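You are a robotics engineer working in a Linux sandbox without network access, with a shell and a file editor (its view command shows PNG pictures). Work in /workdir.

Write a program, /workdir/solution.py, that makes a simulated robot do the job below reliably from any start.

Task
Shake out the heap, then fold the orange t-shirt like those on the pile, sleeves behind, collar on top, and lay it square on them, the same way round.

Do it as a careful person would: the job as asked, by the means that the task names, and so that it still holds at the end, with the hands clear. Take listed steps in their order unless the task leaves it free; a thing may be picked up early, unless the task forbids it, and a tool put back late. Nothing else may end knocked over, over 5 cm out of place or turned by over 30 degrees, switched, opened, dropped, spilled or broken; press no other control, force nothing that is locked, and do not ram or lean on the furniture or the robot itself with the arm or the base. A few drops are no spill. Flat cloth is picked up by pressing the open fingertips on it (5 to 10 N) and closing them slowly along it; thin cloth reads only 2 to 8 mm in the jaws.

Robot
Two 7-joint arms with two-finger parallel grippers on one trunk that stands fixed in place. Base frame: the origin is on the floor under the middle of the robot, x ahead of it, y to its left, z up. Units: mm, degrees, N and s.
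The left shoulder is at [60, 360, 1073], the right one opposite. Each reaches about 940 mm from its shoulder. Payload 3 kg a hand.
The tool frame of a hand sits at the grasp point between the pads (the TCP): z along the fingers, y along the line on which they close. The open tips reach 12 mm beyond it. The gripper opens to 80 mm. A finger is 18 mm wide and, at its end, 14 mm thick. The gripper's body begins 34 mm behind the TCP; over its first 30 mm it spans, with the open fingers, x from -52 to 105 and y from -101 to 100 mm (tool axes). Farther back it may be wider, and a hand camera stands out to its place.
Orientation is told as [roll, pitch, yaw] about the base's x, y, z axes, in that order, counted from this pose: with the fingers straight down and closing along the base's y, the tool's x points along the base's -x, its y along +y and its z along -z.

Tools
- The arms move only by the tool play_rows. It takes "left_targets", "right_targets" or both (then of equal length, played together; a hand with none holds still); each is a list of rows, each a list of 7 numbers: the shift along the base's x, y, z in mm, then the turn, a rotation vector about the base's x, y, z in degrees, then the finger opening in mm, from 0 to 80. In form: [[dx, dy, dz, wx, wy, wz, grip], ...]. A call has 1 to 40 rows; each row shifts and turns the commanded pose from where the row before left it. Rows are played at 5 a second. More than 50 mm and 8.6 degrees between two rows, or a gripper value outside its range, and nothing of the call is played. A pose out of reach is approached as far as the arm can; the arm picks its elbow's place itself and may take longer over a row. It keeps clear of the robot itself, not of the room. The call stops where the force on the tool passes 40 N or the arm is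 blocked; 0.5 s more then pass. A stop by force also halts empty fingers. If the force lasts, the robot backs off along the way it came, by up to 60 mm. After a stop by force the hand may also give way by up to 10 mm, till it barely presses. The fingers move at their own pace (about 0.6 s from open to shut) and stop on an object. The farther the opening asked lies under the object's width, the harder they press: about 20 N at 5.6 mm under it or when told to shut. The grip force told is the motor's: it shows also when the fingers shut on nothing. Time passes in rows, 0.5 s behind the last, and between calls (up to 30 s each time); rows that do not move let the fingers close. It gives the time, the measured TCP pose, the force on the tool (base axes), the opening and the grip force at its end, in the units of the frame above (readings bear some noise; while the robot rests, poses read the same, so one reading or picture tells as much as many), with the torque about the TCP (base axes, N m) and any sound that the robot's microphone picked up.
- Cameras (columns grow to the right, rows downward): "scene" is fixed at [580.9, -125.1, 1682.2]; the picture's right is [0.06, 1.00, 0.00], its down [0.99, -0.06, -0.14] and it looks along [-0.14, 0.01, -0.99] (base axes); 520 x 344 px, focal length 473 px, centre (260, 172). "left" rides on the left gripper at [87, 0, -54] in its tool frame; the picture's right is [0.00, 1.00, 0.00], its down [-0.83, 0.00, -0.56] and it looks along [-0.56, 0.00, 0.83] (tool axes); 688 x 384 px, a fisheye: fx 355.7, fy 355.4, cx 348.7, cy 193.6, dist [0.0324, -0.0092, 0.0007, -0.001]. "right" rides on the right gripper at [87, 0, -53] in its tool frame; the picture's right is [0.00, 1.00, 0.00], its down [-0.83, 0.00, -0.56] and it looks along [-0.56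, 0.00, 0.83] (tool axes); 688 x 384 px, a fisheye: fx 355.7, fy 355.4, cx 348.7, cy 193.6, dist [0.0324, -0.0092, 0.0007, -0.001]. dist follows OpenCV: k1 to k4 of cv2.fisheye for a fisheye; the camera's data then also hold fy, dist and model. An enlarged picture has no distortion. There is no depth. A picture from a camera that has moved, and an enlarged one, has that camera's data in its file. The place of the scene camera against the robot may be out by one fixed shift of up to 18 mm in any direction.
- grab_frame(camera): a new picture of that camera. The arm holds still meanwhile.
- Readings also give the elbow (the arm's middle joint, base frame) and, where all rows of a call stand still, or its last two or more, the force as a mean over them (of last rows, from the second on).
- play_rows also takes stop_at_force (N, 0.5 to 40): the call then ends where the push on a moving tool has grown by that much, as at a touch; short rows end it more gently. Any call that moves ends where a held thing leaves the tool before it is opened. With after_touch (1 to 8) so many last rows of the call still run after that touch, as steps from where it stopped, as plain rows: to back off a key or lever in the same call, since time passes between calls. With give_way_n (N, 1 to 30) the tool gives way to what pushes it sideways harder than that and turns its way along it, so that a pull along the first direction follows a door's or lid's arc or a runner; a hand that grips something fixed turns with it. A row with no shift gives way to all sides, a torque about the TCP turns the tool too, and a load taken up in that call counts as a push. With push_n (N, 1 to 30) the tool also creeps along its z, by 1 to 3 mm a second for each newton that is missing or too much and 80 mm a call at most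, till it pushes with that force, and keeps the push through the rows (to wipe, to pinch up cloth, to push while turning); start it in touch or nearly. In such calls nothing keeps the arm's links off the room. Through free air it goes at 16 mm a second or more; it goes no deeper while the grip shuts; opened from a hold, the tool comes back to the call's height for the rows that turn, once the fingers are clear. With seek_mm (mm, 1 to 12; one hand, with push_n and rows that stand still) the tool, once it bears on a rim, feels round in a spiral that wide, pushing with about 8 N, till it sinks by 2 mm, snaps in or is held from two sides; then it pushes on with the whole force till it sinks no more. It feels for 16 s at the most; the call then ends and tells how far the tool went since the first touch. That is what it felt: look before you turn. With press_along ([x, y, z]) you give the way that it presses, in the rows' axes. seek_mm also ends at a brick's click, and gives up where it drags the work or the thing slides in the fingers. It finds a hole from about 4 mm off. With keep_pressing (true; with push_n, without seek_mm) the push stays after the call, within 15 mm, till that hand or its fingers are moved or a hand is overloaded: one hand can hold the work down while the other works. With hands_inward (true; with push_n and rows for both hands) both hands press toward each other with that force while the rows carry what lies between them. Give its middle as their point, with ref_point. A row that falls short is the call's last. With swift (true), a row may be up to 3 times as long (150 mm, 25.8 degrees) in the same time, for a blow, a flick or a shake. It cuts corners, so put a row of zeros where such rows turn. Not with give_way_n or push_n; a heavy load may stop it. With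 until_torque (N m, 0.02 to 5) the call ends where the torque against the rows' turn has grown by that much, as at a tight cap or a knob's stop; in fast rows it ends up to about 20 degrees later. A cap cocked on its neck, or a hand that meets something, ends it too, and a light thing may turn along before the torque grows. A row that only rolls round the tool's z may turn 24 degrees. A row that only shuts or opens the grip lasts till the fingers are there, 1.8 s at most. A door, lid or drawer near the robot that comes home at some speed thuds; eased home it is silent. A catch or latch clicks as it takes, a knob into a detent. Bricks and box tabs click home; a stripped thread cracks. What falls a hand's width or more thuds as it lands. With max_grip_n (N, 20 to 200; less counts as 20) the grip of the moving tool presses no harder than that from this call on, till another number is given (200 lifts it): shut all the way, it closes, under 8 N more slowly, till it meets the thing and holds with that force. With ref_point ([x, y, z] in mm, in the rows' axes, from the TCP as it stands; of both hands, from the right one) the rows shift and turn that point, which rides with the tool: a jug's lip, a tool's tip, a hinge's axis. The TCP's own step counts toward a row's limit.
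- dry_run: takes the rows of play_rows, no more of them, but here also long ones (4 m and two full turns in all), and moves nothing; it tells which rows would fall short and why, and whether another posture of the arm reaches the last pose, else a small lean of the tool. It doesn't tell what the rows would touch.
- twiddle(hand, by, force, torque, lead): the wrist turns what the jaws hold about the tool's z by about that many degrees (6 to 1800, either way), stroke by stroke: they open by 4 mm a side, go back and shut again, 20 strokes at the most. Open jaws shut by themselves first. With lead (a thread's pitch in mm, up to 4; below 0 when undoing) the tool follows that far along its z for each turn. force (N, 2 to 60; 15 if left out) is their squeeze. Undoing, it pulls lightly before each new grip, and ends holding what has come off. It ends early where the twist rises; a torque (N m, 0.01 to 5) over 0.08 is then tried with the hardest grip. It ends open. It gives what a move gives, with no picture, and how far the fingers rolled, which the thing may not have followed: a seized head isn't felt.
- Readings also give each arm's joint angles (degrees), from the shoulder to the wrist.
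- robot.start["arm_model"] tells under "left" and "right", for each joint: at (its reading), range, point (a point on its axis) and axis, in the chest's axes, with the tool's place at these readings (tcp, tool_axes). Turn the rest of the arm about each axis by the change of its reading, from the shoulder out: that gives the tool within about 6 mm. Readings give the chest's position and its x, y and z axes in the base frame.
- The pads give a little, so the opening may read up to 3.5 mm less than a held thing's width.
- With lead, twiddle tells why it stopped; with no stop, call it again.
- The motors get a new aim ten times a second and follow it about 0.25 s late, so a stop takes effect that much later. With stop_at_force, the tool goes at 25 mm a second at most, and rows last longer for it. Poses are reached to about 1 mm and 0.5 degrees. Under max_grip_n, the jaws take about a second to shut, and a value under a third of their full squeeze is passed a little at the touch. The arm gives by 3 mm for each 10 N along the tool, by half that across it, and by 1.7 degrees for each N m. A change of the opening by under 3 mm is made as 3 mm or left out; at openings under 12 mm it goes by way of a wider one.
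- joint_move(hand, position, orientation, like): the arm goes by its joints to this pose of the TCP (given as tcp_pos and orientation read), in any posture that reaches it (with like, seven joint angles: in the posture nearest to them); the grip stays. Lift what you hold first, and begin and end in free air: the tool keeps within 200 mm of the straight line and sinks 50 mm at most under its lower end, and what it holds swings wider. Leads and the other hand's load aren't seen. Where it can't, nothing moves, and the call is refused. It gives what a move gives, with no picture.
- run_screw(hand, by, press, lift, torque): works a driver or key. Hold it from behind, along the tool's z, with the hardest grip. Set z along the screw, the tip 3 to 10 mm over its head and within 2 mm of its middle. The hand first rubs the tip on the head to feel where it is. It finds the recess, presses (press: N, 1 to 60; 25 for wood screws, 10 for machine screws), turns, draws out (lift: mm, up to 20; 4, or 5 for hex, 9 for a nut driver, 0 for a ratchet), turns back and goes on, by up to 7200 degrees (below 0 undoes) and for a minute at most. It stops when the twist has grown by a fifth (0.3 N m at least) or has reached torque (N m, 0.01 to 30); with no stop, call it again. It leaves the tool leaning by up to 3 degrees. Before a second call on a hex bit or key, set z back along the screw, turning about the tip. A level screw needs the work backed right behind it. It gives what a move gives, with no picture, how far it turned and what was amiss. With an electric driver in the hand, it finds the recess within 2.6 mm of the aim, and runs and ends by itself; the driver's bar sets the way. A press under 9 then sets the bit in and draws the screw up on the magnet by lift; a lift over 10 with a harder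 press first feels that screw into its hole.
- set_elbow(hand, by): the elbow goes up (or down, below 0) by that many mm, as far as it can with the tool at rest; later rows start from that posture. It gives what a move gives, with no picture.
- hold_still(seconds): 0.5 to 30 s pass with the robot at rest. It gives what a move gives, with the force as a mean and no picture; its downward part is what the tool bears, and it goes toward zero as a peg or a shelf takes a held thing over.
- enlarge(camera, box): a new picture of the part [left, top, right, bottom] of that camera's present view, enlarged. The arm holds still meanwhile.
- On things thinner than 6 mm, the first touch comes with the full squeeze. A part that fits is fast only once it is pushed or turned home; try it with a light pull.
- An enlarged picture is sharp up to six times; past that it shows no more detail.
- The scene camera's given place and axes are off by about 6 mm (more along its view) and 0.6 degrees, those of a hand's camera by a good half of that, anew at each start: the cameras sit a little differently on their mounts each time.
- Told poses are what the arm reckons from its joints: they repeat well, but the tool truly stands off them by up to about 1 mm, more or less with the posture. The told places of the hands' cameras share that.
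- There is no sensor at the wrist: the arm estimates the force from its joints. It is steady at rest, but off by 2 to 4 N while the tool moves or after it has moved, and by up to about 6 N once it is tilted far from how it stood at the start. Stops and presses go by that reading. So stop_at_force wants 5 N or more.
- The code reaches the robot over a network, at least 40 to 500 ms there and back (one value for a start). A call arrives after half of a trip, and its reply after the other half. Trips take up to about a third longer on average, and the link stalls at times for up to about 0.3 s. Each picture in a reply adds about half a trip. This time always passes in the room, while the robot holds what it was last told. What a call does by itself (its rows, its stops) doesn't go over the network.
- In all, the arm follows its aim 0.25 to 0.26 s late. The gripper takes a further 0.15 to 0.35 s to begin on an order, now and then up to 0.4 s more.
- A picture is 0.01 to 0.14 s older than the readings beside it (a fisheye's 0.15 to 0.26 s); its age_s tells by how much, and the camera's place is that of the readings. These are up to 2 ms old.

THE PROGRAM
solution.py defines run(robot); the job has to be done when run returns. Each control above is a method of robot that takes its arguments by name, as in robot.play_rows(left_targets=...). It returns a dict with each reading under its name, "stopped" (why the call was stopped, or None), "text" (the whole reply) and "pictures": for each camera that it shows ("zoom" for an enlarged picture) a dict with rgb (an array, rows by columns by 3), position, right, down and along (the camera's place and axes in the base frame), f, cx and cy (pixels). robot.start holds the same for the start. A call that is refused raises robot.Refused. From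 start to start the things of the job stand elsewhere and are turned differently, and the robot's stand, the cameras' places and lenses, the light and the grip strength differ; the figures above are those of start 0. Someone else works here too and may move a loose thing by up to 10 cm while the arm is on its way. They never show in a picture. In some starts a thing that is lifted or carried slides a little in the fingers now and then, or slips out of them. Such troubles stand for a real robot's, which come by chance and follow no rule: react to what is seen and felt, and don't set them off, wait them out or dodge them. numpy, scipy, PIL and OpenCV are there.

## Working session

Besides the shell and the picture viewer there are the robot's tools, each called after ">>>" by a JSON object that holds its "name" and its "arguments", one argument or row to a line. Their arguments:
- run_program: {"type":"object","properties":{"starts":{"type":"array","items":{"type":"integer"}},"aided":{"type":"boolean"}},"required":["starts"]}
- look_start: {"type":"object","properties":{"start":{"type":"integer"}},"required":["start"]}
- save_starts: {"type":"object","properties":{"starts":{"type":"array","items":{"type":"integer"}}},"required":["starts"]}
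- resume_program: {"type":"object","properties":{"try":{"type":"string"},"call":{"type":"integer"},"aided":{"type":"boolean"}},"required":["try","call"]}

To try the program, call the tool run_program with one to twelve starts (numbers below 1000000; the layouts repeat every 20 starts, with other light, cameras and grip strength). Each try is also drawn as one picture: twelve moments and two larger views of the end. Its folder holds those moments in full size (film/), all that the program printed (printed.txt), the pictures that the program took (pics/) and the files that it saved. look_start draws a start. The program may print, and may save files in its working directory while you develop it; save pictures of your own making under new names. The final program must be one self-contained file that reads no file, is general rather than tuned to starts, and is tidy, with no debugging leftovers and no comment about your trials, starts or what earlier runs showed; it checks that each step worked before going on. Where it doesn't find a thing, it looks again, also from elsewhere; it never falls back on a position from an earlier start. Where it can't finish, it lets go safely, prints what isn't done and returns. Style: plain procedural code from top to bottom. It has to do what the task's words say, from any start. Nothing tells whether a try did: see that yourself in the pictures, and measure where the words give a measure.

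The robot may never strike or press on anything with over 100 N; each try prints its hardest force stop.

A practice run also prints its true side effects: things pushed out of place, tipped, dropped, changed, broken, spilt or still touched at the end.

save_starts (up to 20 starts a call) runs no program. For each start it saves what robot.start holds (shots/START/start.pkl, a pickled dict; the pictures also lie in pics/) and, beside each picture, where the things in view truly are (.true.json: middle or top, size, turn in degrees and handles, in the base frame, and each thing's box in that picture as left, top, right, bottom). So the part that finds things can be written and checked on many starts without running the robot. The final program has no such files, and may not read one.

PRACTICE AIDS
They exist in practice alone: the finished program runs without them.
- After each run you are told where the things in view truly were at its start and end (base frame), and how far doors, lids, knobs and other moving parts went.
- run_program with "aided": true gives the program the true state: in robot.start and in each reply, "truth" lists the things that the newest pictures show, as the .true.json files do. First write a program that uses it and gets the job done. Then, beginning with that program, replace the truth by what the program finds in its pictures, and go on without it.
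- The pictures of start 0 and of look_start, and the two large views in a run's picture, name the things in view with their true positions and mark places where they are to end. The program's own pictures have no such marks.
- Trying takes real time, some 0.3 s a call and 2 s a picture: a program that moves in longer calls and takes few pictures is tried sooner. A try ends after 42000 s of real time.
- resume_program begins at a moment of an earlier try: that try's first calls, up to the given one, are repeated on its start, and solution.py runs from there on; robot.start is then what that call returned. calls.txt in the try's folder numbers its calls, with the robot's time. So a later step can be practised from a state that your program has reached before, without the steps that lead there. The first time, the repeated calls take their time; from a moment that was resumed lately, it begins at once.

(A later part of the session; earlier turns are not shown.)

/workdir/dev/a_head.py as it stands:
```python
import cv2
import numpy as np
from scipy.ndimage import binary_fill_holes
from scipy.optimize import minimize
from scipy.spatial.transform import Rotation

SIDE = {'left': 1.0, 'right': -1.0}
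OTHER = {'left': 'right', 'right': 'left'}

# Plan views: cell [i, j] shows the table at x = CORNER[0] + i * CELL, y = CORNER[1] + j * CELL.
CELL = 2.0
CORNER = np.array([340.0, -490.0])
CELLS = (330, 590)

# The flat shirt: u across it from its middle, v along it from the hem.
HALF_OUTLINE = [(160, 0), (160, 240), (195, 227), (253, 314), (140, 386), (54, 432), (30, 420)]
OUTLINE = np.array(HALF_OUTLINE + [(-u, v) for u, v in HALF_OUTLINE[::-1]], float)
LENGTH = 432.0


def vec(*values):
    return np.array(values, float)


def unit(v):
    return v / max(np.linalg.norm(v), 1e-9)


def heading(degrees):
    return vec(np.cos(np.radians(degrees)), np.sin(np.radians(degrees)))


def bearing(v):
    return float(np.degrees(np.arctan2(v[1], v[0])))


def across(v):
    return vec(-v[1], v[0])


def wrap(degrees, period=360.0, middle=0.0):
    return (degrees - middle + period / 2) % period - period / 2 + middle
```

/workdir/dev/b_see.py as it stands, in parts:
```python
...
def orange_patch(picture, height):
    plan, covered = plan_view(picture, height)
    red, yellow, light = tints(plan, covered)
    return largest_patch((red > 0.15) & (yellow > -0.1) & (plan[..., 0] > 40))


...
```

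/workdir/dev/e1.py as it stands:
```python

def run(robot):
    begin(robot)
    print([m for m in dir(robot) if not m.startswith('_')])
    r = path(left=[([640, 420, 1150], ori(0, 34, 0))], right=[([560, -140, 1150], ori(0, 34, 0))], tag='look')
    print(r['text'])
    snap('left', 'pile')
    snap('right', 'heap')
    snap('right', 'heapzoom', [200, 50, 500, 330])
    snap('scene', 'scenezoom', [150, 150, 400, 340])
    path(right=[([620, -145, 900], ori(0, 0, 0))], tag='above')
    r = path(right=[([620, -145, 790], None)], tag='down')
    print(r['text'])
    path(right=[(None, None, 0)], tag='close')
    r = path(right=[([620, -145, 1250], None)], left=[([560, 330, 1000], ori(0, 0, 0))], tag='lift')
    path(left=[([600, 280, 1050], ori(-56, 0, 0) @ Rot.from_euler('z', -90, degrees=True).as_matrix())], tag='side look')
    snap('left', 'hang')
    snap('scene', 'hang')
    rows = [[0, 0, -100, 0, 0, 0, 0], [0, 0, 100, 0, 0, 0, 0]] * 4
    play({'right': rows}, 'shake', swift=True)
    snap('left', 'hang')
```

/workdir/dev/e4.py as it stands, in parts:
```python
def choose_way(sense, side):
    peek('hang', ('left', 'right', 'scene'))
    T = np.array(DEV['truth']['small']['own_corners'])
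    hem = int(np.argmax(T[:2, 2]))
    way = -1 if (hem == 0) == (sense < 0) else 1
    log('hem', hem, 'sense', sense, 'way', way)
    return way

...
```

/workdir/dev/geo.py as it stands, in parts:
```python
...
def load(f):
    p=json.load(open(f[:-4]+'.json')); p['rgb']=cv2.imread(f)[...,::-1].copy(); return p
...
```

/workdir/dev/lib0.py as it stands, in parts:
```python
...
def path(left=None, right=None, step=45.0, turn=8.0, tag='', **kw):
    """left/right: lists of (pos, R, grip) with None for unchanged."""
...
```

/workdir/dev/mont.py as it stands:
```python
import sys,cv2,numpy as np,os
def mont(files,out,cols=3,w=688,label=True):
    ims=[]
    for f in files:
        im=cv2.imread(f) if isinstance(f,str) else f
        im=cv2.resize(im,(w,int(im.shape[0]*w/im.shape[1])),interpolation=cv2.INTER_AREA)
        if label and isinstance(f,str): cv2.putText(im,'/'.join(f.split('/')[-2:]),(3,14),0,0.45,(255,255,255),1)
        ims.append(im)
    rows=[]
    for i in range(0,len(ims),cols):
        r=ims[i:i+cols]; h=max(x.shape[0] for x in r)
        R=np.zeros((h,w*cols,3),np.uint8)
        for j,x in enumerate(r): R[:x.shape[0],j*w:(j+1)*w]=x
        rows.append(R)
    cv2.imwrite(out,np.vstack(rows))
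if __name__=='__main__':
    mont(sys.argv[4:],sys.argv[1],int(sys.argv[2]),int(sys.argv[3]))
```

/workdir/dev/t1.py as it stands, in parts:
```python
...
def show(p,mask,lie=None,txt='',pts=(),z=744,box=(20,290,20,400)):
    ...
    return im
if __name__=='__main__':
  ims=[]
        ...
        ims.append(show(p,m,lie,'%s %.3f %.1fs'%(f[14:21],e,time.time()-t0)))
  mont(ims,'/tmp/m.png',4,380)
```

```bash
cd /workdir; for k in 0 2 4; do echo "== $k"; cut -c1-230 runs/009_start$k/log.txt | sed 's/ J \[[^]]*\]//g'; done
```

```text
== 0
   0   0.0 variant 0 [46,44] 0.800 corner 30
   0   0.0 STAGE heap
  10   3.5     glide<look<shake_out L [431,499,1080] miss 1 gap 79.9 F [-1,0,1] R [525,-70.4,1299] miss 1 gap 79.9 F [0,0,-1]
  18   3.5 pic 1 heap [[691,-145,741],[619,-154,741],[563,-51.0,741],[667,-226,741]] [528,-127,745] 0.200 851
  58   7.5     glide<pinch<shake_out R [636,-167,768] miss 3 gap 43.9 F [-1,0,5]
 169   9.9     pinch<shake_out R [630,-150,766] miss 2 gap 7.7 F [0,-3,8]
 269  12.0     pinch<shake_out R [628,-148,778] miss 5 gap 6.8 F [-1,-1,0]
 448  16.6     glide<trail_out<shake_out L [430,501,1080] miss 1 gap 79.9 F [0,0,0] R [441,149,1310] miss 1 gap 6.5 F [-1,-1,-1]
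 527  19.6     shake<trail_out<shake_out R [440,150,1310] miss 1 gap 6.5 F [-1,-1,0]
 700  23.9     glide<trail_out<shake_out R [785,-285,795] miss 0 gap 6.5 F [0,0,0]
 796  26.9     glide<look<shake_out L [525,69.4,1298] miss 1 gap 79.9 F [-1,2,-1]
 808  26.9 pic 2 heap [[726,-121,741],[716,-191,755],[677,-140,759],[683,-158,741]] [666,-192,765] 0.200 826
 809  26.9 rope 177
 919  30.0     glide<pinch<shake_out L [667,-79.6,995] miss 247 gap 43.9 F [-2,0,0]
 944  31.0     pinch<shake_out L [668,-79.5,993] miss 19 gap 43.9 F [-1,-1,-1]
1025  33.2     pinch<shake_out L [668,-79.5,1010] miss 1 gap 0.0 F [-1,-1,0]
1025  33.2 SETBACK the left hand holds no cloth
1092  36.0     let_go L [668,-79.7,1134] miss 1 gap 43.6 F [-1,0,0] R [784,-285,919] miss 1 gap 44.3 F [0,-1,-2]
1092  36.0 STAGE heap
1099  39.6     glide<look<shake_out L [430,500,1080] miss 0 gap 79.6 F [-1,0,1] R [525,-69.7,1300] miss 2 gap 79.9 F [0,0,-2]
1104  39.6 pic 3 heap [[726,-121,741],[716,-191,755],[675,-140,758],[683,-158,741]] [664,-193,764] 0.210 813
1129  44.0     glide<pinch<shake_out R [766,-319,767] miss 3 gap 43.9 F [-2,0,2]
1207  46.5     pinch<shake_out R [761,-302,764] miss 4 gap 5.2 F [0,-3,7]
1250  47.9     pinch<shake_out R [759,-302,776] miss 4 gap 5.0 F [-1,0,-1]
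1364  52.5     glide<trail_out<shake_out L [430,500,1080] miss 0 gap 79.6 F [-1,0,0] R [440,150,1309] miss 1 gap 4.9 F [-2,0,-2]
1420  54.7     shake<trail_out<shake_out R [440,151,1309] miss 1 gap 4.9 F [-1,0,-2]
1532  58.9     glide<trail_out<shake_out R [786,-285,796] miss 1 gap 4.9 F [-2,-1,-1]
1622  62.7     glide<look<shake_out L [524,72.1,1299] miss 2 gap 79.6 F [-1,1,-1]
1631  62.7 pic 4 heap [[704,-99.0,748],[716,-127,752],[636,-134,743],[701,-113,741]] [668,-187,754] 0.220 806
1631  62.7 rope 218
1706  66.6     glide<pinch<shake_out L [617,-92.2,976] miss 221 gap 43.6 F [-2,1,0]
1740  68.4     pinch<shake_out L [618,-92.3,973] miss 19 gap 36.5 F [-1,2,0]
1780  70.4     pinch<shake_out L [618,-92.3,989] miss 0 gap 0.0 F [0,2,-1]
1780  70.4 SETBACK the left hand holds no cloth
1780  70.4 END Traceback (most recent call last):
  File "solution.py", line 646, in run
    ends = shake_out()
  File "solution.py", line 350, in shake_out
    pinch({name: (tip + 48 * inward, inward)})
    ~~~~~^^^^^^^^^^^^^^^^^^^^^^^^^^^^^^^^^^^^^
  File "solution.py", line 288, in pinch
    check_hold(grasps)
    ~~~~~~~~~~^^^^^^^^
  File "solution.py", line 294, in check_hold
    raise Setback('the %s hand holds no cloth' % name)
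<run_path>.Setback: the left hand holds no cloth

1922  78.5     let_go L [618,-92.6,1115] miss 0 gap 43.9 F [-1,1,0] R [785,-285,920] miss 0 gap 43.9 F [0,-1,-1]
1922  78.5 STAGE end
1929  82.8     glide<look L [431,499,1080] miss 2 gap 79.9 F [-2,0,-1] R [526,-70.9,1298] miss 1 gap 79.9 F [0,0,0]
1931  82.8 pic 5 end [[703,-99.0,748],[716,-127,751],[635,-134,742],[701,-113,741]] [667,-187,754] 0.230 807
== 2
   0   0.0 variant 2 [23,30] 0.800 corner 30
   0   0.0 STAGE heap
  18   2.6     glide<look<shake_out L [430,501,1080] miss 1 gap 80.0 F [-1,1,-2] R [525,-68.4,1297] miss 2 gap 80.0 F [-1,1,0]
  26   2.6 pic 1 heap [[691,-145,741],[619,-154,741],[563,-51.0,741],[667,-226,741]] [528,-127,745] 0.200 851
  60   6.5     glide<pinch<shake_out R [634,-174,768] miss 4 gap 44.1 F [2,0,1]
 201   9.3     pinch<shake_out R [623,-160,765] miss 4 gap 8.2 F [2,-1,7]
 265  10.7     pinch<shake_out R [622,-160,777] miss 4 gap 8.0 F [2,1,1]
 444  15.3     glide<trail_out<shake_out L [431,499,1080] miss 1 gap 80.0 F [-3,1,2] R [440,150,1310] miss 1 gap 7.6 F [-1,-1,0]
 520  17.4     shake<trail_out<shake_out R [440,150,1310] miss 0 gap 7.6 F [1,0,0]
 677  21.6     glide<trail_out<shake_out R [785,-285,794] miss 1 gap 7.6 F [1,1,-1]
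 799  24.7     glide<look<shake_out L [525,68.4,1297] miss 2 gap 80.0 F [0,-1,1]
 810  24.7 pic 2 heap [[763,-117,742],[713,-139,742],[683,-142,744],[730,-188,741]] [680,-205,748] 0.210 820
 810  24.7 rope 182
 937  28.3     glide<pinch<shake_out L [666,-78.3,993] miss 244 gap 44.1 F [-2,0,3]
 989  30.1     pinch<shake_out L [666,-78.5,992] miss 19 gap 35.9 F [0,1,3]
1059  31.8     pinch<shake_out L [666,-78.7,1008] miss 0 gap 0.0 F [-3,0,0]
1059  31.8 SETBACK the left hand holds no cloth
1231  40.0     let_go L [666,-78.8,1134] miss 0 gap 44.1 F [0,1,1] R [784,-285,920] miss 1 gap 43.7 F [0,-1,-1]
1231  40.0 STAGE heap
1252  44.4     glide<look<shake_out L [431,498,1078] miss 3 gap 80.0 F [0,0,0] R [527,-70.1,1298] miss 2 gap 79.8 F [2,1,-1]
1254  44.4 pic 3 heap [[762,-117,742],[714,-140,741],[682,-141,742],[730,-188,741]] [679,-205,748] 0.220 816
1278  48.8     glide<pinch<shake_out R [816,-320,766] miss 1 gap 43.7 F [0,1,4]
1360  51.2     pinch<shake_out R [806,-305,763] miss 4 gap 4.2 F [2,-1,7]
1428  53.3     pinch<shake_out R [803,-304,776] miss 4 gap 4.0 F [2,-1,0]
1566  58.6     glide<trail_out<shake_out L [429,501,1080] miss 2 gap 80.0 F [0,0,2] R [440,149,1309] miss 1 gap 3.8 F [2,0,1]
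1613  60.9     shake<trail_out<shake_out R [441,150,1309] miss 1 gap 3.8 F [1,1,-1]
1702  65.0     glide<trail_out<shake_out R [785,-284,795] miss 1 gap 3.8 F [2,0,0]
1769  68.0     glide<look<shake_out L [524,69.9,1298] miss 1 gap 80.0 F [-1,3,1]
1777  68.0 pic 4 heap [[742,-145,741],[667,-60.0,747],[592,-87.0,742],[731,-133,745]] [665,-175,751] 0.250 799
1777  68.0 rope 278
1862  72.0     glide<pinch<shake_out L [605,-108,765] miss 1 gap 44.1 F [-2,1,2]
1921  74.4     pinch<shake_out L [620,-120,758] miss 7 gap 1.7 F [2,1,6]
1957  75.8     pinch<shake_out L [620,-119,771] miss 3 gap 1.7 F [-2,2,0]
2011  78.8     let_go<shake_out R [784,-285,920] miss 1 gap 43.9 F [0,1,-1]
2088  83.3     glide<trail_out<shake_out L [439,-230,1310] miss 1 gap 1.7 F [-2,1,1] R [430,-500,1080] miss 1 gap 79.8 F [2,0,0]
2121  85.5     shake<trail_out<shake_out L [440,-231,1311] miss 1 gap 1.7 F [0,0,0]
2179  89.8     glide<trail_out<shake_out L [784,207,794] miss 2 gap 1.7 F [-3,0,0]
2234  93.5     glide<look<shake_out R [524,-71.2,1299] miss 2 gap 79.8 F [1,0,0]
2239  93.5 pic 5 heap [[527,-185,742],[668,6.0,742],[778,181,741],[517,-129,741]] [645,61.0,741] 0.380 786
2239  93.5 rope 472
2312  98.0     glide<pinch<shake_out R [530,-162,765] miss 0 gap 43.9 F [-1,2,1]
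2359 100.4     pinch<shake_out R [535,-143,758] miss 7 gap 0.0 F [0,-1,7]
2385 101.8     pinch<shake_out R [534,-143,771] miss 3 gap 0.0 F [1,1,1]
2385 101.8 SETBACK the right hand holds no cloth
2385 101.8 END Traceback (most recent call last):
  File "solution.py", line 646, in run
    ends = shake_out()
  File "solution.py", line 350, in shake_out
    pinch({name: (tip + 48 * inward, inward)})
    ~~~~~^^^^^^^^^^^^^^^^^^^^^^^^^^^^^^^^^^^^^
  File "solution.py", line 288, in pinch
    check_hold(grasps)
    ~~~~~~~~~~^^^^^^^^
  File "solution.py", line 294, in check_hold
    raise Setback('the %s hand holds no cloth' % name)
<run_path>.Setback: the right hand holds no cloth

2416 105.6     let_go L [785,206,918] miss 1 gap 43.9 F [-1,-1,1] R [534,-144,896] miss 1 gap 44.1 F [1,1,0]
2416 105.6 STAGE end
2421 108.5     glide<look L [430,500,1079] miss 1 gap 79.8 F [-1,0,0] R [525,-70.7,1299] miss 2 gap 80.0 F [2,0,0]
2423 108.5 pic 6 end [[534,-174,751],[668,6.0,741],[778,182,742],[514,-127,741]] [645,61.0,741] 0.370 783
== 4
   0   0.0 variant 4 [32,36] 0.450 edge 50
   0   0.0 STAGE heap
   6   3.4     glide<look<shake_out L [430,499,1080] miss 1 gap 80.0 F [-1,0,0] R [525,-70.0,1298] miss 0 gap 80.0 F [0,1,0]
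  10   3.4 pic 1 heap [[622,-83.0,741],[642,-133,742],[624,-243,741],[557,-87.0,741]] [614,-157,796] 0.180 857
  52   7.4     glide<pinch<shake_out R [608,-194,765] miss 0 gap 44.0 F [1,0,0]
 155  10.0     pinch<shake_out R [624,-183,759] miss 6 gap 3.8 F [-2,-1,6]
 206  11.4     pinch<shake_out R [623,-183,771] miss 4 gap 3.7 F [0,1,-2]
 339  16.1     glide<trail_out<shake_out L [430,500,1080] miss 1 gap 80.0 F [-1,-2,0] R [440,150,1311] miss 1 gap 3.5 F [0,1,-1]
 395  18.3     shake<trail_out<shake_out R [440,150,1311] miss 1 gap 3.5 F [1,0,-2]
 521  22.5     glide<trail_out<shake_out R [785,-284,796] miss 2 gap 3.5 F [0,2,1]
 600  25.4     glide<look<shake_out L [525,69.6,1298] miss 1 gap 80.0 F [-1,1,1]
 608  25.4 pic 2 heap [[617,-32.0,742],[684,-163,742],[819,-322,760],[510,-50.0,743]] [737,-115,742] 0.350 801
 608  25.4 rope 362
 673  29.2     glide<pinch<shake_out L [525,-70.3,766] miss 1 gap 44.0 F [-1,-1,1]
 787  31.6     pinch<shake_out L [542,-78.3,756] miss 10 gap 6.4 F [-3,-1,7]
 817  32.9     pinch<shake_out L [542,-77.5,769] miss 4 gap 6.2 F [-2,-1,0]
 897  36.3     let_go<shake_out R [785,-285,920] miss 0 gap 43.5 F [1,0,-2]
1026  40.9     glide<trail_out<shake_out L [440,-230,1309] miss 1 gap 6.2 F [1,-1,-1] R [430,-500,1080] miss 1 gap 79.5 F [1,0,1]
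1083  43.0     shake<trail_out<shake_out L [440,-230,1309] miss 1 gap 6.2 F [-1,0,0]
1181  47.3     glide<trail_out<shake_out L [784,206,795] miss 1 gap 6.1 F [-1,0,0]
1260  50.5     glide<look<shake_out R [525,-70.4,1298] miss 1 gap 79.5 F [0,0,-1]
1269  50.5 pic 3 heap [[634,102,741],[534,-63.0,742],[532,-115,744],[798,211,771]] [731,13.0,742] 0.370 801
1269  50.5 rope 422
1357  54.3     glide<pinch<shake_out R [529,-99.0,766] miss 1 gap 43.5 F [1,2,0]
1423  56.7     pinch<shake_out R [537,-82.7,760] miss 7 gap 3.8 F [0,-2,8]
1475  58.1     pinch<shake_out R [536,-82.6,773] miss 3 gap 3.8 F [0,0,-1]
1559  61.2     let_go<shake_out L [784,205,920] miss 1 gap 44.2 F [0,0,-1]
1667  66.1     glide<trail_out<shake_out L [431,500,1081] miss 1 gap 80.0 F [-1,-1,0] R [440,150,1310] miss 1 gap 3.8 F [-1,2,0]
1704  68.3     shake<trail_out<shake_out R [440,149,1309] miss 1 gap 3.8 F [0,0,0]
1779  72.4     glide<trail_out<shake_out R [785,-286,795] miss 1 gap 3.8 F [0,1,1]
1830  75.4     glide<look<shake_out L [524,70.5,1300] miss 2 gap 80.0 F [-3,1,1]
1837  75.4 pic 4 heap [[549,41.0,742],[565,-123,756],[802,-295,768],[585,111,746]] [711,-58.0,742] 0.410 794
1837  75.4 rope 442
1898  79.2     glide<pinch<shake_out L [612,93.4,764] miss 2 gap 44.0 F [-2,0,1]
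1945  81.5     pinch<shake_out L [624,76.9,755] miss 9 gap 3.4 F [-2,1,6]
1974  82.9     pinch<shake_out L [622,77.7,768] miss 4 gap 3.4 F [-2,0,-1]
2037  86.4     glide<shake_out L [700,189,1170] miss 0 gap 3.4 F [-1,0,-1] R [700,-219,1170] miss 0 gap 3.8 F [0,0,-2]
2085  89.3     shake<shake_out L [701,189,1170] miss 1 gap 3.4 F [-1,-1,0] R [700,-219,1171] miss 1 gap 3.8 F [0,1,0]
2168  93.5     glide<shake_out L [450,185,762] miss 1 gap 3.4 F [0,-1,0] R [449,-215,762] miss 1 gap 3.8 F [0,0,-1]
2221  96.5     let_go<shake_out L [450,184,887] miss 1 gap 44.3 F [-2,0,-1] R [450,-216,887] miss 2 gap 43.8 F [1,0,0]
2221  96.5 STAGE spread
2225  99.5     glide<look L [429,501,1081] miss 1 gap 80.0 F [0,-1,0] R [524,-68.7,1298] miss 1 gap 79.8 F [0,0,-1]
2227  99.5 pic 5 spread [[714,165,742],[732,-150,742],[483,-222,746],[445,197,742]] [596,-1.0,760] 0.620 773
2227  99.5 lie [461,-20.2,-265,87.9,266] 0.116 [1,-1]
2242 104.8     glide<pinch<lay_and_fold L [701,-133,765] miss 1 gap 44.0 F [-1,0,0] R [490,-214,766] miss 1 gap 43.8 F [0,1,0]
2283 107.2     pinch<lay_and_fold L [683,-138,756] miss 10 gap 0.0 F [1,1,6] R [484,-197,755] miss 11 gap 5.0 F [-1,-1,7]
2314 109.1     pinch<lay_and_fold L [682,-137,768] miss 5 gap 0.0 F [-2,-1,0] R [484,-198,769] miss 3 gap 3.0 F [0,0,0]
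2314 109.1 SETBACK the left hand holds no cloth
2314 109.1 END Traceback (most recent call last):
  File "solution.py", line 655, in run
    lie = lay_and_fold(mask, lie, side)
  File "solution.py", line 415, in lay_and_fold
    pinch(grasps)
    ~~~~~^^^^^^^^
  File "solution.py", line 288, in pinch
    check_hold(grasps)
    ~~~~~~~~~~^^^^^^^^
  File "solution.py", line 294, in check_hold
    raise Setback('the %s hand holds no cloth' % name)
<run_path>.Setback: the left hand holds no cloth

2361 111.8     let_go L [682,-138,893] miss 1 gap 44.2 F [-1,-1,-1] R [483,-197,894] miss 0 gap 44.2 F [1,1,-1]
2361 111.8 STAGE end
2367 115.8     glide<look L [429,500,1080] miss 1 gap 80.0 F [-2,-2,-1] R [525,-69.5,1298] miss 1 gap 80.0 F [-2,0,-1]
2369 115.8 pic 6 end [[714,164,742],[731,-154,745],[480,-209,746],[445,197,742]] [597,0.0,758] 0.620 773
```

```bash
cd /workdir; for k in 1 3 5 6 7 8 9 10 11; do echo "== $k"; grep -E "rope|SETBACK|lie |STAGE|span|hem |expected| pinch<" runs/009_start$k/log.txt | sed 's/ J \[[^]]*\]//g; s/ F \[[^]]*\]//g' | awk '{ $1=""; print }' | awk '/ pinch</{c++; if(c%2==1) next} {print}' | cut -c1-140; done
```

```text
== 1
 0.0 STAGE heap
 10.5 pinch<shake_out R [635,-190,781] miss 4 gap 6.8
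 24.3 rope 233
 30.8 pinch<shake_out L [643,-73.0,969] miss 1 gap 0.0
 30.8 SETBACK the left hand holds no cloth
 38.9 STAGE heap
 50.3 pinch<shake_out R [776,-276,774] miss 4 gap 7.3
 64.3 rope 233
 71.5 pinch<shake_out L [615,-87.4,979] miss 0 gap 0.0
 71.5 SETBACK the left hand holds no cloth
 74.3 STAGE end
== 3
 0.0 STAGE heap
 10.2 pinch<shake_out R [629,-150,779] miss 3 gap 7.6
 22.8 rope 251
 29.2 pinch<shake_out L [601,-91.0,967] miss 0 gap 0.0
 29.2 SETBACK the left hand holds no cloth
 36.9 STAGE heap
 46.8 pinch<shake_out R [633,-144,767] miss 4 gap 2.0
 59.2 rope 477
 66.1 pinch<shake_out L [452,-8.1,776] miss 1 gap 0.0
 66.1 SETBACK the left hand holds no cloth
 69.2 STAGE end
== 5
 0.0 STAGE heap
 10.6 pinch<shake_out R [566,-68.4,772] miss 2 gap 2.4
 25.4 rope 386
 33.1 pinch<shake_out L [541,-44.0,766] miss 4 gap 1.9
 51.1 rope 449
 59.0 pinch<shake_out R [536,-114,768] miss 3 gap 3.0
 75.6 STAGE spread
 78.4 lie [376,-72.3,-205,30.1,56.8] 0.107 [1]
 86.6 pinch<lay_and_fold L [468,155,770] miss 1 gap 3.2 R [708,44.8,769] miss 2 gap 0.0
 86.6 SETBACK the right hand holds no cloth
 89.9 STAGE heap
 102.5 pinch<shake_out L [454,141,770] miss 1 gap 1.9
 115.5 rope 438
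 123.5 pinch<shake_out R [451,-15.5,768] miss 3 gap 2.4
 140.6 rope 449
 147.8 pinch<shake_out L [488,-10.0,768] miss 2 gap 0.0
 147.8 SETBACK the left hand holds no cloth
 151.0 STAGE end
== 6
 0.0 STAGE heap
 9.4 pinch<shake_out R [624,-179,774] miss 3 gap 4.5
 23.2 rope 338
 30.7 pinch<shake_out L [600,-56.6,770] miss 3 gap 2.9
 48.1 rope 446
 55.0 pinch<shake_out R [580,-143,771] miss 3 gap 6.1
 71.5 STAGE spread
 74.8 lie [396,-48.1,-219,38.7,130] 0.330 []
 74.8 SETBACK tangled
 80.0 STAGE heap
 89.4 pinch<shake_out R [466,-187,773] miss 4 gap 5.9
 103.4 rope 433
 110.7 pinch<shake_out L [601,61.1,770] miss 3 gap 6.2
 127.7 rope 451
 135.1 pinch<shake_out R [570,-142,772] miss 3 gap 3.2
 152.4 STAGE spread
 155.0 lie [398,-63.1,-218,36.3,132] 0.418 []
 155.0 SETBACK tangled
 159.9 STAGE end
== 7
 0.0 STAGE heap
 11.4 pinch<shake_out R [560,-76.7,773] miss 3 gap 3.0
 26.6 rope 377
 35.0 pinch<shake_out L [590,-16.5,768] miss 4 gap 0.0
 35.0 SETBACK the left hand holds no cloth
 39.0 STAGE heap
 50.6 pinch<shake_out R [776,-268,771] miss 5 gap 4.6
 66.2 rope 355
 75.2 pinch<shake_out L [606,-31.3,767] miss 4 gap 3.0
 93.2 rope 469
 101.5 pinch<shake_out R [524,-135,771] miss 0 gap 0.0
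 101.5 SETBACK the right hand holds no cloth
 105.5 STAGE end
== 8
 0.0 STAGE heap
 11.6 pinch<shake_out R [636,-203,773] miss 4 gap 3.9
 26.6 rope 419
 34.4 pinch<shake_out L [597,41.3,766] miss 5 gap 5.6
 51.8 rope 451
 58.9 pinch<shake_out R [547,-131,767] miss 5 gap 2.8
 70.7 STAGE spread
 73.5 lie [522,-29.5,-131,-45.5,-118] 0.078 [-1]
 81.1 pinch<lay_and_fold L [475,167,771] miss 3 gap 4.5 R [686,116,768] miss 3 gap 0.0
 81.1 SETBACK the right hand holds no cloth
 84.0 STAGE heap
 94.1 pinch<shake_out R [473,-196,771] miss 3 gap 3.9
 108.3 rope 463
 115.9 pinch<shake_out L [539,54.0,768] miss 3 gap 3.1
 138.4 STAGE spread
 141.8 lie [359,-43.8,-229,48.0,112] 0.052 [1]
 150.1 pinch<lay_and_fold L [472,171,772] miss 3 gap 3.6 R [685,92.0,769] miss 3 gap 1.1
 150.1 span 227 261 swing -70.6
 155.7 hem 0 sense -1.0 way -1
 167.5 STAGE fold1
 170.3 expected [596,-71.0,-161,0.0,91.0]
 170.3 lie [581,-66.8,-132,-12.6,-6.4] 0.384
 174.3 STAGE end
== 9
 0.0 STAGE heap
 9.9 pinch<shake_out R [669,-190,781] miss 3 gap 3.7
 23.3 rope 386
 30.7 pinch<shake_out L [616,14.7,770] miss 4 gap 4.4
 47.5 rope 437
 54.9 pinch<shake_out R [591,-146,769] miss 4 gap 5.8
 71.2 rope 414
 77.9 pinch<shake_out L [591,30.4,768] miss 4 gap 4.5
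 81.0 SETBACK the shirt does not hang out to its full length
 84.0 STAGE heap
 94.8 pinch<shake_out R [771,-277,767] miss 5 gap 5.9
 108.6 rope 408
 115.5 pinch<shake_out L [574,16.6,772] miss 4 gap 2.1
 137.2 rope 471
 144.4 pinch<shake_out R [486,-101,770] miss 1 gap 0.0
 144.4 SETBACK the right hand holds no cloth
 147.9 STAGE end
== 10
 0.0 STAGE heap
 12.0 pinch<shake_out R [600,-135,783] miss 3 gap 8.4
 26.4 rope 295
 35.4 pinch<shake_out L [632,-85.9,767] miss 5 gap 2.6
 53.7 rope 447
 62.7 pinch<shake_out R [589,-148,774] miss 3 gap 3.2
 75.7 STAGE spread
 79.2 lie [445,-63.5,-146,-37.7,-137] 0.156 []
 79.2 SETBACK tangled
 84.1 STAGE heap
 98.9 pinch<shake_out L [496,74.2,770] miss 2 gap 6.7
 113.7 rope 338
 122.4 pinch<shake_out R [598,-23.7,770] miss 3 gap 0.0
 122.4 SETBACK the right hand holds no cloth
 125.8 STAGE end
== 11
 0.0 STAGE heap
 9.2 pinch<shake_out R [562,-70.4,775] miss 1 gap 2.2
 21.6 rope 387
 28.3 pinch<shake_out L [582,-8.4,770] miss 3 gap 3.1
 44.9 rope 466
 52.3 pinch<shake_out R [526,-129,770] miss 2 gap 1.6
 73.6 STAGE spread
 76.9 lie [550,17.9,-49.7,-130,-101] 0.074 [1]
 85.9 pinch<lay_and_fold R [484,-206,772] miss 2 gap 2.4 L [719,-132,773] miss 1 gap 0.0
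 85.9 SETBACK the left hand holds no cloth
 88.7 STAGE heap
 99.0 pinch<shake_out R [490,-188,771] miss 3 gap 2.9
 111.7 rope 439
 118.5 pinch<shake_out L [584,58.6,769] miss 3 gap 5.5
 135.4 rope 448
 142.2 pinch<shake_out R [618,-164,768] miss 4 gap 2.9
 164.0 STAGE spread
 167.6 lie [530,14.6,-46.2,-134,-107] 0.108 [1]
 176.4 pinch<lay_and_fold R [478,-205,772] miss 3 gap 5.2 L [707,-127,773] miss 1 gap 0.0
 176.4 SETBACK the left hand holds no cloth
 = lay_and_fold(mask, lie, side)
 179.3 STAGE end
```

```bash
cd /workdir; cat > dev/v1.py <<'E'
import sys,glob,pickle,re
sys.path.insert(0,'dev')
exec(open('dev/t1.py').read().split("if __name__")[0])
def tiles(files,box=(20,290,60,400)):
    ims=[]
    for f in files:
        p,T=pickle.load(open(f,'rb'))
        try: m=orange_patch(p,746)
        except Exception: m=np.zeros(CELLS,bool)
        t=T.get('small',{})
        ims.append(show(p,m,None,re.sub(r'runs/\d+_start','',f)[:-4],pts=t.get('own_corners',[]) or [],z=746,box=box))
    return ims
if __name__=='__main__':
    files=[f for a in sys.argv[3:] for f in sorted(glob.glob(a))]
    mont(tiles(files),'/tmp/m.png',int(sys.argv[1]),int(sys.argv[2]))
E
rm -f /tmp/m.png; python3 dev/v1.py 6 300 'runs/009_start0/0[124]*.pkl' 'runs/009_start2/0[1245]*.pkl' 'runs/009_start4/0[1-5]*.pkl' 'runs/009_start5/*.pkl'
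```

```text
(no output)
```

View /tmp/m.png

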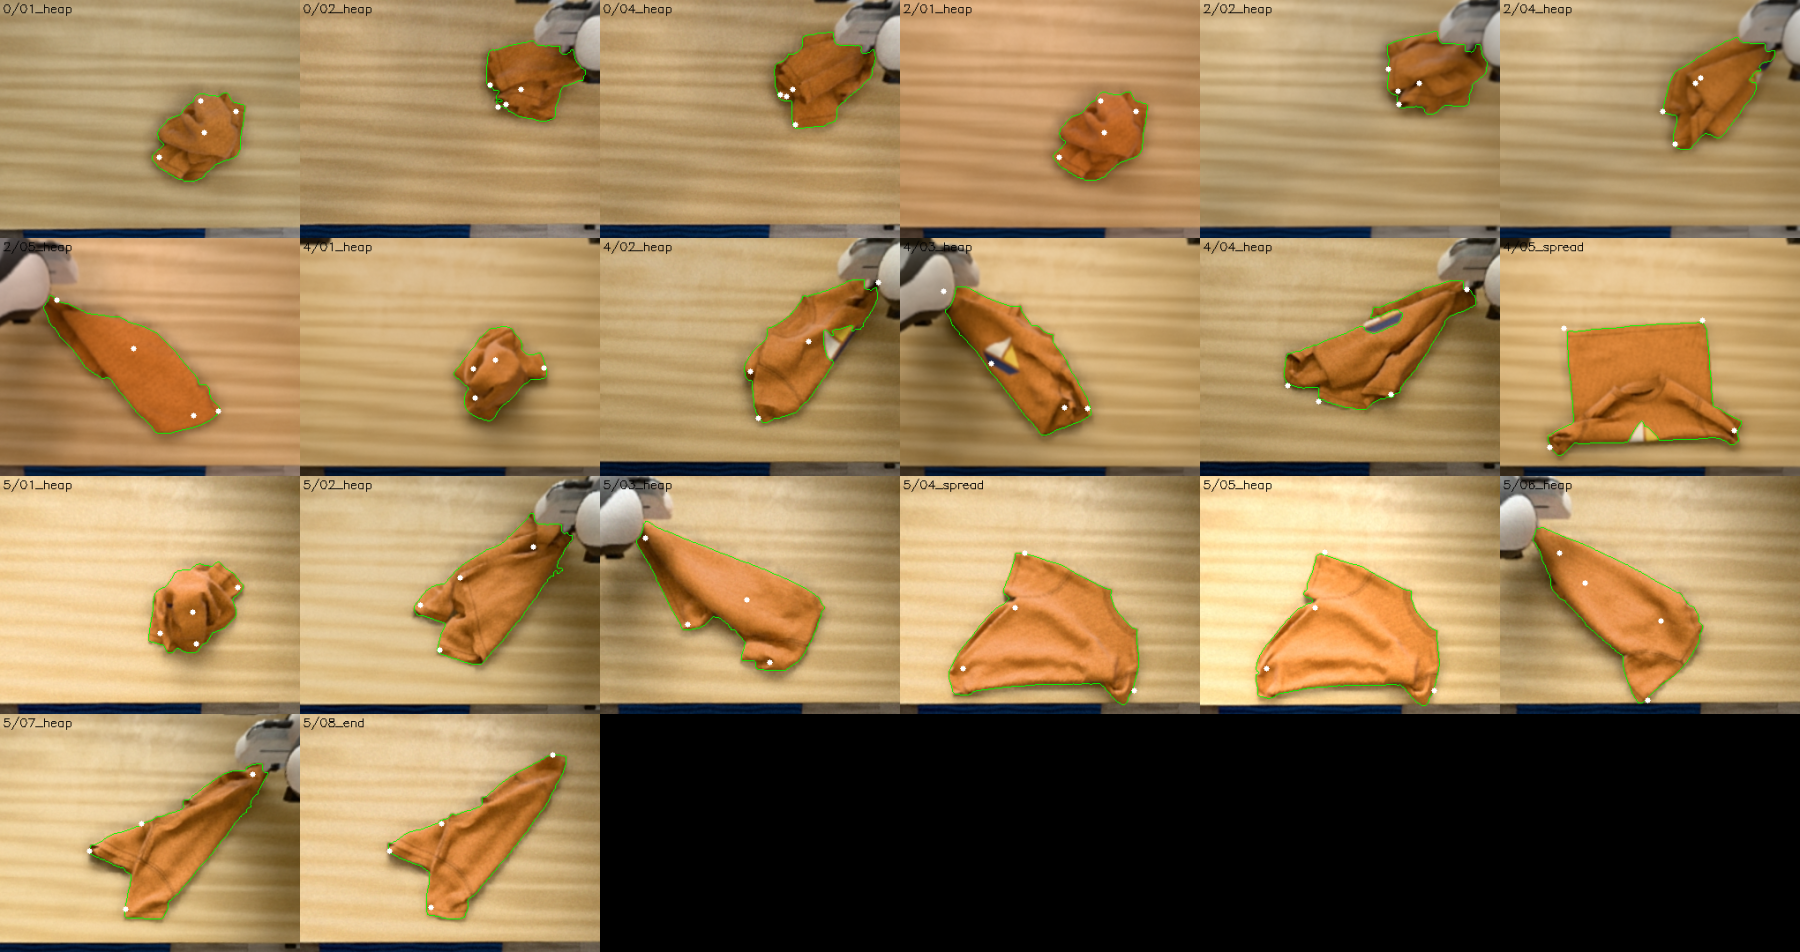

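```bash
cd /workdir; sed -n '/def pinch/,/^def /p' dev/lib0.py; grep -n "pinch\|inset\|inward" dev/e3.py dev/e2.py dev/e1.py | cut -c1-220; grep -h "pinch" runs/006_start*/log.txt runs/004_start*/*.txt 2>/dev/null | cut -c1-160 | head -50
```

```text
def pinch(h, p, yaw, gap=50, force=7, n=6):
    R = ori(0, 0, yaw)
    path(**{h: [([p[0], p[1], 850], R, gap), ([p[0], p[1], TABLE + 24], R, gap)]}, tag='to pinch')
    rows = [[0, 0, 0, 0, 0, 0, gap]] + [[0, 0, 0, 0, 0, 0, float(g)] for g in np.linspace(gap, 0, n + 1)[1:]] + [[0] * 7] * 2
    r = play({h: rows}, 'pinch', push_n=force)
    print(r['text'][:300])
    return r

STARTS = {0: [627, 122, 1006], 1: [618, 158, 1015], 2: [581, 116, 1105], 3: [679, 44, 1062], 4: [407, 55, 1051], 5: [478, 78, 1003], 6: [664, 152, 1054], 7: [561, 141, 1084], 8: [522, 151, 1047], 9: [581, 108, 1013], 10: [534, 130, 1033], 11: [478, 81, 1011], 12: [526, 98, 1112], 13: [678, 135, 1110], 14: [629, 152, 1067], 15: [407, 56, 1072], 16: [536, 118, 1042], 17: [596, 154, 1105], 18: [630, 117, 1096], 19: [538, 139, 1008]}

def layout(robot):
dev/e3.py:4:def pinch2(pts, yaws, mode, gap=44):
dev/e3.py:13:    path(**w, tag='to pinch')
dev/e3.py:16:        return play({h: [[0, 0, 0, 0, 0, 0, gap]] + shut for h in pts}, 'pinch push', push_n=7)
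dev/e3.py:18:    return play({h: shut for h in pts}, 'pinch pos')
dev/e3.py:88:        pinch2({h: T[2, :2] + 18 * d}, {h: wrap(np.degrees(np.arctan2(d[1], d[0])), 10)}, 'push')
dev/e3.py:113:        pinch2(pts, yaws, pmode)
dev/e2.py:12:    pinch(h, T[2, :2] + 18 * d, wrap(ang if across else ang + 90, -s * 20))
dev/e2.py:28:    pinch(o, T[far, :2] + 22 * d, wrap(ang if across else ang + 90, s * 20))
dev/e2.py:40:    pinch(o, T[3, :2] + 18 * d, wrap(ang if across else ang + 90, s * 20))
[   18s real, clock 5.6] to pinch (8 rows) stopped=None pics=[]
[  131s real, clock 10.1] pinch (9 rows) stopped=None pics=[]
[  420s real, clock 27.0] to pinch (11 rows) stopped=None pics=[]
[  643s real, clock 35.7] pinch (9 rows) stopped=None pics=[]
[  898s real, clock 51.9] to pinch (11 rows) stopped=None pics=[]
[ 1038s real, clock 61.1] pinch (9 rows) stopped=None pics=[]
[   17s real, clock 6.6] to pinch (13 rows) stopped=None pics=[]
[  103s real, clock 10.6] pinch (9 rows) stopped=None pics=[]
[  421s real, clock 28.3] to pinch (13 rows) stopped=None pics=[]
[  508s real, clock 31.7] pinch (9 rows) stopped=None pics=[]
[  858s real, clock 48.6] to pinch (12 rows) stopped=None pics=[]
[  948s real, clock 53.4] pinch (9 rows) stopped=None pics=[]
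[   17s real, clock 6.6] to pinch (14 rows) stopped=None pics=[]
[   84s real, clock 9.4] pinch (9 rows) stopped=None pics=[]
[  430s real, clock 27.1] to pinch (14 rows) stopped=None pics=[]
[  541s real, clock 31.0] pinch (9 rows) stopped=None pics=[]
[  793s real, clock 46.0] to pinch (14 rows) stopped=None pics=[]
[  828s real, clock 48.7] pinch (9 rows) stopped=None pics=[]
[   18s real, clock 5.5] to pinch (9 rows) stopped=None pics=[]
[  138s real, clock 10.4] pinch (9 rows) stopped=None pics=[]
[  374s real, clock 26.0] to pinch (11 rows) stopped=None pics=[]
[  463s real, clock 30.0] pinch (9 rows) stopped=None pics=[]
[  675s real, clock 43.5] to pinch (15 rows) stopped=None pics=[]
[  705s real, clock 46.1] pinch (9 rows) stopped=None pics=[]
```

```bash
cd /workdir; ls runs/009_start4 runs/009_start4/pics runs/009_start4/film; sed -n 1,3p runs/009_start4/calls.txt | cut -c1-300; tail -8 runs/009_start4/calls.txt | cut -c1-400
```

```text
runs/009_start4:
01_heap.pkl
02_heap.pkl
03_heap.pkl
04_heap.pkl
05_spread.pkl
06_end.pkl
calls.txt
film
film.png
log.txt
pics
printed.txt
solution.py

runs/009_start4/film:
00_0s.png
01_16s.png
02_22s.png
03_36s.png
04_43s.png
05_57s.png
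06_66s.png
07_79s.png
08_86s.png
09_99s.png
10_105s.png
11_116s.png

runs/009_start4/pics:
000_left.json
000_left.png
000_right.json
000_right.png
000_scene.json
000_scene.png
002_right.json
002_right.png
013_left.json
013_left.png
026_right.json
026_right.png
038_left.json
038_left.png
051_right.json
051_right.png
059_right.json
059_right.png
1 3.4 s play_rows
2 3.7 s grab_frame
3 7.4 s play_rows
36 99.5 s play_rows
37 99.7 s grab_frame
38 104.8 s play_rows
39 107.2 s play_rows
40 109.1 s play_rows
41 111.8 s play_rows
42 115.8 s play_rows
43 116.0 s grab_frame
```

```bash
cd /workdir; sed -n 1,20p dev/e3.py; sed -n 60,117p dev/e3.py; grep -h -A2 "pinch p" runs/006_start*/log.txt runs/006_start*/printed.txt | grep -o "[LR] .*gap [0-9.]*\|gap [0-9.]*" | head -70 | tr '\n' ';' | cut -c1-2500
```

```text
YC = -50.0

def pinch2(pts, yaws, mode, gap=44):
    w = {}
    for h in pts:
        far = np.hypot(pts[h][0] - 60, pts[h][1] - SIDE[h] * 360)
        R = ori(0, 0, yaws[h])
        if far > 750:
            az = np.degrees(np.arctan2(pts[h][1] - SIDE[h] * 360, pts[h][0] - 60))
            R = ori(0, -min(35, (far - 750) * 0.35 + 5), az)
        w[h] = [([*pts[h], 850], R, gap), ([*pts[h], TABLE + 24], R, gap)]
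    path(**w, tag='to pinch')
    shut = [[0, 0, 0, 0, 0, 0, float(g)] for g in np.linspace(gap, 0, 6)[1:]] + [[0] * 7] * 2
    if mode == 'push':
        return play({h: [[0, 0, 0, 0, 0, 0, gap]] + shut for h in pts}, 'pinch push', push_n=7)
    r = play({h: [[0, 0, TABLE + 16 - S[h][0][2], 0, 0, 0, gap]] for h in pts}, 'press')
    return play({h: shut for h in pts}, 'pinch pos')

def hang_pose(h):
    else:
        go(both(500, W, top + 30, -10), both(500, W, top + 30, -10), tag='back')
        dz = 790 - top - 30
        rows = [[140, 0, 0, 0, 0, 0, 0], [140, 0, 0, 0, 0, 0, 0], [0] * 7] + [[-100, 0, dz / 3 * f, 0, 0, 0, 0] for f in (1.0, 1.0, 0.7)] + [[-30, 0, dz * 0.1, 0, 0, 0, 0], [-15, 0, -22, 0, 0, 0, 0]]
        rows = [r if np.linalg.norm(r[:3]) < 149 else [*(np.array(r[:3]) * 149 / np.linalg.norm(r[:3])), 0, 0, 0, 0] for r in rows]
        play({h: [list(map(float, r)) for r in rows] for h in SIDE}, 'fling', swift=True)
        go(both(435, W - 10, 768, 0), tag='settle')
    play({h: [[0, 0, 0, 0, 0, 0, 45]] for h in SIDE}, 'let go')
    path(left=[(S['left'][0] + [0, 0, 90], None), ([560, 250, 1200], ori(-25, 10, 0), 80)], right=[(S['right'][0] + [0, 0, 90], None), ([520, -80, 1290], ori(0, 20, 0), 80)], tag='look', step=50)
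    snap('right', 'top')
    snap('right', 'topzoom', [170, 30, 530, 300])
    snap('left', 'top')

def run(robot):
    begin(robot)
    v = layout(robot)
    mode = ('toward', 'away', 'fling')[v % 3]
    pmode = ('push', 'pos')[v % 2]
    print('variant', v, mode, pmode)
    T = truth()
    h = 'right'
    o = 'left'
    path(left=[watch_pose('left')], tag='side')
    if v >= 8:
        path(right=[([*T[5, :2], 900], ori(), 50), ([*T[5, :2], 815], ori(), 50)], tag='to top')
        play({h: [[0] * 7]}, 'shut')
    else:
        d = T[5, :2] - T[2, :2]; d /= np.linalg.norm(d)
        pinch2({h: T[2, :2] + 18 * d}, {h: wrap(np.degrees(np.arctan2(d[1], d[0])), 10)}, 'push')
    path(right=[(S[h][0] + [0, 0, 120], None), hang_pose(h)], tag='lift', step=50)
    k, W = catch(h)
    if v >= 8:
        play({h: [[0, 0, 0, 0, 0, 0, 70]]}, 'let go')
        path(right=[(S[h][0] + [-40, -200, 0], None), ([520, -330, 1200], ori(0, -80, 75)), watch_pose('right')], left=[(S['left'][0] + [0, 0, 30], None), ([560, -30, 1230], ori(0, -80, -75)), hang_pose('left')], tag='swap', step=50)
        k, W = catch('left')
        h, o = o, h
    path(**{h: [([580, YC + SIDE[h] * W * 0.36, 1180 + W * 0.3], ori(0, -55, -SIDE[h] * 50))], o: [([580, YC + SIDE[o] * W * 0.36, 1180 - W * 0.3], ori(0, -55, -SIDE[o] * 50))]}, tag='half')
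    lay(W, 300, mode)
    for it in range(2):
        T = truth()
        ends = [int(np.argmin(np.linalg.norm(T[:4, :2] - [435 if mode != 'away' else 815, YC + s * W / 2], axis=1))) for s in (1, -1)]
        print('ends', ends)
        if sorted(ends) == [0, 1]:
            break
        pair = [0, 1] if sorted(ends) == [2, 3] else [2, 3]
        pair.sort(key=lambda k: -T[k, 1])
        pts, yaws = {}, {}
        for hh, k in zip(('left', 'right'), pair):
            d = T[5, :2] - T[k, :2]; d /= np.linalg.norm(d)
            pts[hh] = T[k, :2] + 24 * d
            e = T[pair[0], :2] - T[pair[1], :2]
            yaws[hh] = wrap(np.degrees(np.arctan2(e[1], e[0])) - 90 + (90 if v % 4 < 2 else 0), -SIDE[hh] * 60 if v % 4 < 2 else 0)
        path(left=[([pts['left'][0] * 0.5 + 280, max(pts['left'][1], 120), 1000], ori(0, 0, yaws['left'] / 2))], right=[([pts['right'][0] * 0.5 + 280, min(pts['right'][1], -220), 1000], ori(0, 0, yaws['right'] / 2))], tag='via', step=50)
        pinch2(pts, yaws, pmode)
        path(**{hh: [(S[hh][0] + [0, 0, 100], None)] for hh in SIDE}, tag='up')
        snap('right', 'held')
        W = 255 if pair[0] < 2 else 440
        lay(W, 390 if pair[0] < 2 else 310, mode)
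gap 70.0;gap 7.7;gap 3.2;gap 8.5;gap 0.0;gap 0.0;gap 69.9;gap 4.0;gap 3.6;gap 4.5;gap 4.0;gap 7.8;gap 4.0;gap 3.1;gap 3.0;gap 3.4;gap 3.7;gap 3.0;gap 2.4;gap 3.1;gap 69.9;gap 8.6;gap 0.0;gap 0.0;gap 0.0;gap 0.0;gap 70.0;gap 5.6;gap 3.6;gap 2.3;gap 2.6;gap 3.6;gap 70.1;gap 3.8;gap 3.8;gap 2.2;gap 2.4;gap 3.4;gap 69.9;gap 4.9;gap 69.9;gap 7.2;gap 2.3;gap 3.9;gap 2.3;gap 3.6;gap 69.9;gap 7.6;gap 3.0;gap 4.6;gap 3.0;gap 3.0;gap 3.1;gap 3.1;gap 2.8;gap 4.2;gap 4.5;gap 4.1;gap 4.2;gap 6.5;grep: runs/006_start*/log.txt: No such file or directory
```

```bash
cd /workdir; ls runs/009_start8/*.pkl | tr '\n' ' '; tail -22 runs/009_start8/log.txt | cut -c1-250 | sed 's/ J \[[^]]*\]//g' | head -19; cat > /tmp/a.py <<'E'
exec(open('dev/v1.py').read().split("if __name__")[0])
fs=sorted(glob.glob('runs/009_start8/*.pkl'))
ims=[]
for f in fs[6:]:
    if 'hang' in f or 'laid' in f:
        p,T=pickle.load(open(f,'rb')); ims.append(p['rgb'][...,::-1].copy())
    else: ims+=tiles([f])
mont(ims,'/tmp/m.png',4,450)
E
rm -f /tmp/m.png; python3 /tmp/a.py
```

```text
runs/009_start8/01_heap.pkl runs/009_start8/02_heap.pkl runs/009_start8/03_heap.pkl runs/009_start8/04_spread.pkl runs/009_start8/05_heap.pkl runs/009_start8/06_heap.pkl runs/009_start8/07_spread.pkl runs/009_start8/08_hang_left.pkl runs/009_start8/09_hang_right.pkl runs/009_start8/10_hang_scene.pkl runs/009_start8/11_laid_scene.pkl runs/009_start8/12_fold1.pkl runs/009_start8/13_end.pkl 2783 155.7 pic 9 hang_right [[619,153,1250],[577,68.0,1017],[616,60.0,814],[635,-137,1266]] [630,-116,999] 0.110 1269
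2785 155.7 pic 10 hang_scene [[619,153,1249],[571,64.0,1019],[601,59.0,815],[635,-137,1266]] [623,-117,999] 0.120 1269
2785 155.7 hem 0 sense -1.0 way -1
2839 161.4     glide<lay_and_fold L [395,90.6,770] miss 2 gap 3.4 F [-1,-1,1] R [396,-171,768] miss 1 gap 1.1 F [1,-1,-2]
2842 161.4 pic 11 laid_scene [[395,113,757],[556,48.0,741],[807,62.0,748],[411,-178,765]] [645,-135,742] 0.640 774
2895 165.1     glide<turn_over<lay_and_fold L [478,119,764] miss 1 gap 3.4 F [0,1,2] R [640,-86.4,764] miss 1 gap 1.1 F [-2,-1,-1]
2945 167.5     let_go<lay_and_fold L [493,130,888] miss 1 gap 44.2 F [-1,-1,0] R [632,-104,889] miss 1 gap 44.2 F [0,-1,-1]
2945 167.5 STAGE fold1
2951 170.3     glide<look L [430,500,1080] miss 0 gap 80.1 F [0,-1,0] R [525,-69.5,1298] miss 1 gap 80.1 F [0,0,0]
2955 170.3 pic 12 fold1 [[488,145,747],[560,48.0,742],[809,62.0,747],[652,-73.0,751]] [646,-135,742] 0.510 783
2955 170.3 expected [596,-71.0,-161,0.0,91.0]
2955 170.3 lie [581,-66.8,-132,-12.6,-6.4] 0.384
2955 170.3 END Traceback (most recent call last):
  File "solution.py", line 666, in run
    if misfit > 0.3: raise Setback('fold1 bad')
                     ^^^^^^^^^^^^^^^^^^^^^^^^^^
<run_path>.Setback: fold1 bad

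2962 174.3     let_go L [430,500,1161] miss 45 gap 44.0 F [0,-1,0] R [525,-69.0,1369] miss 54 gap 44.0 F [0,1,-2]Traceback (most recent call last):
  File "/tmp/a.py", line 1, in <module>
    exec(open('dev/v1.py').read().split("if __name__")[0])
    ~~~~^^^^^^^^^^^^^^^^^^^^^^^^^^^^^^^^^^^^^^^^^^^^^^^^^^
  File "<string>", line 3
    exec(open('dev/t1.py').read().split("
                                        ^
SyntaxError: unterminated string literal (detected at line 3)
```

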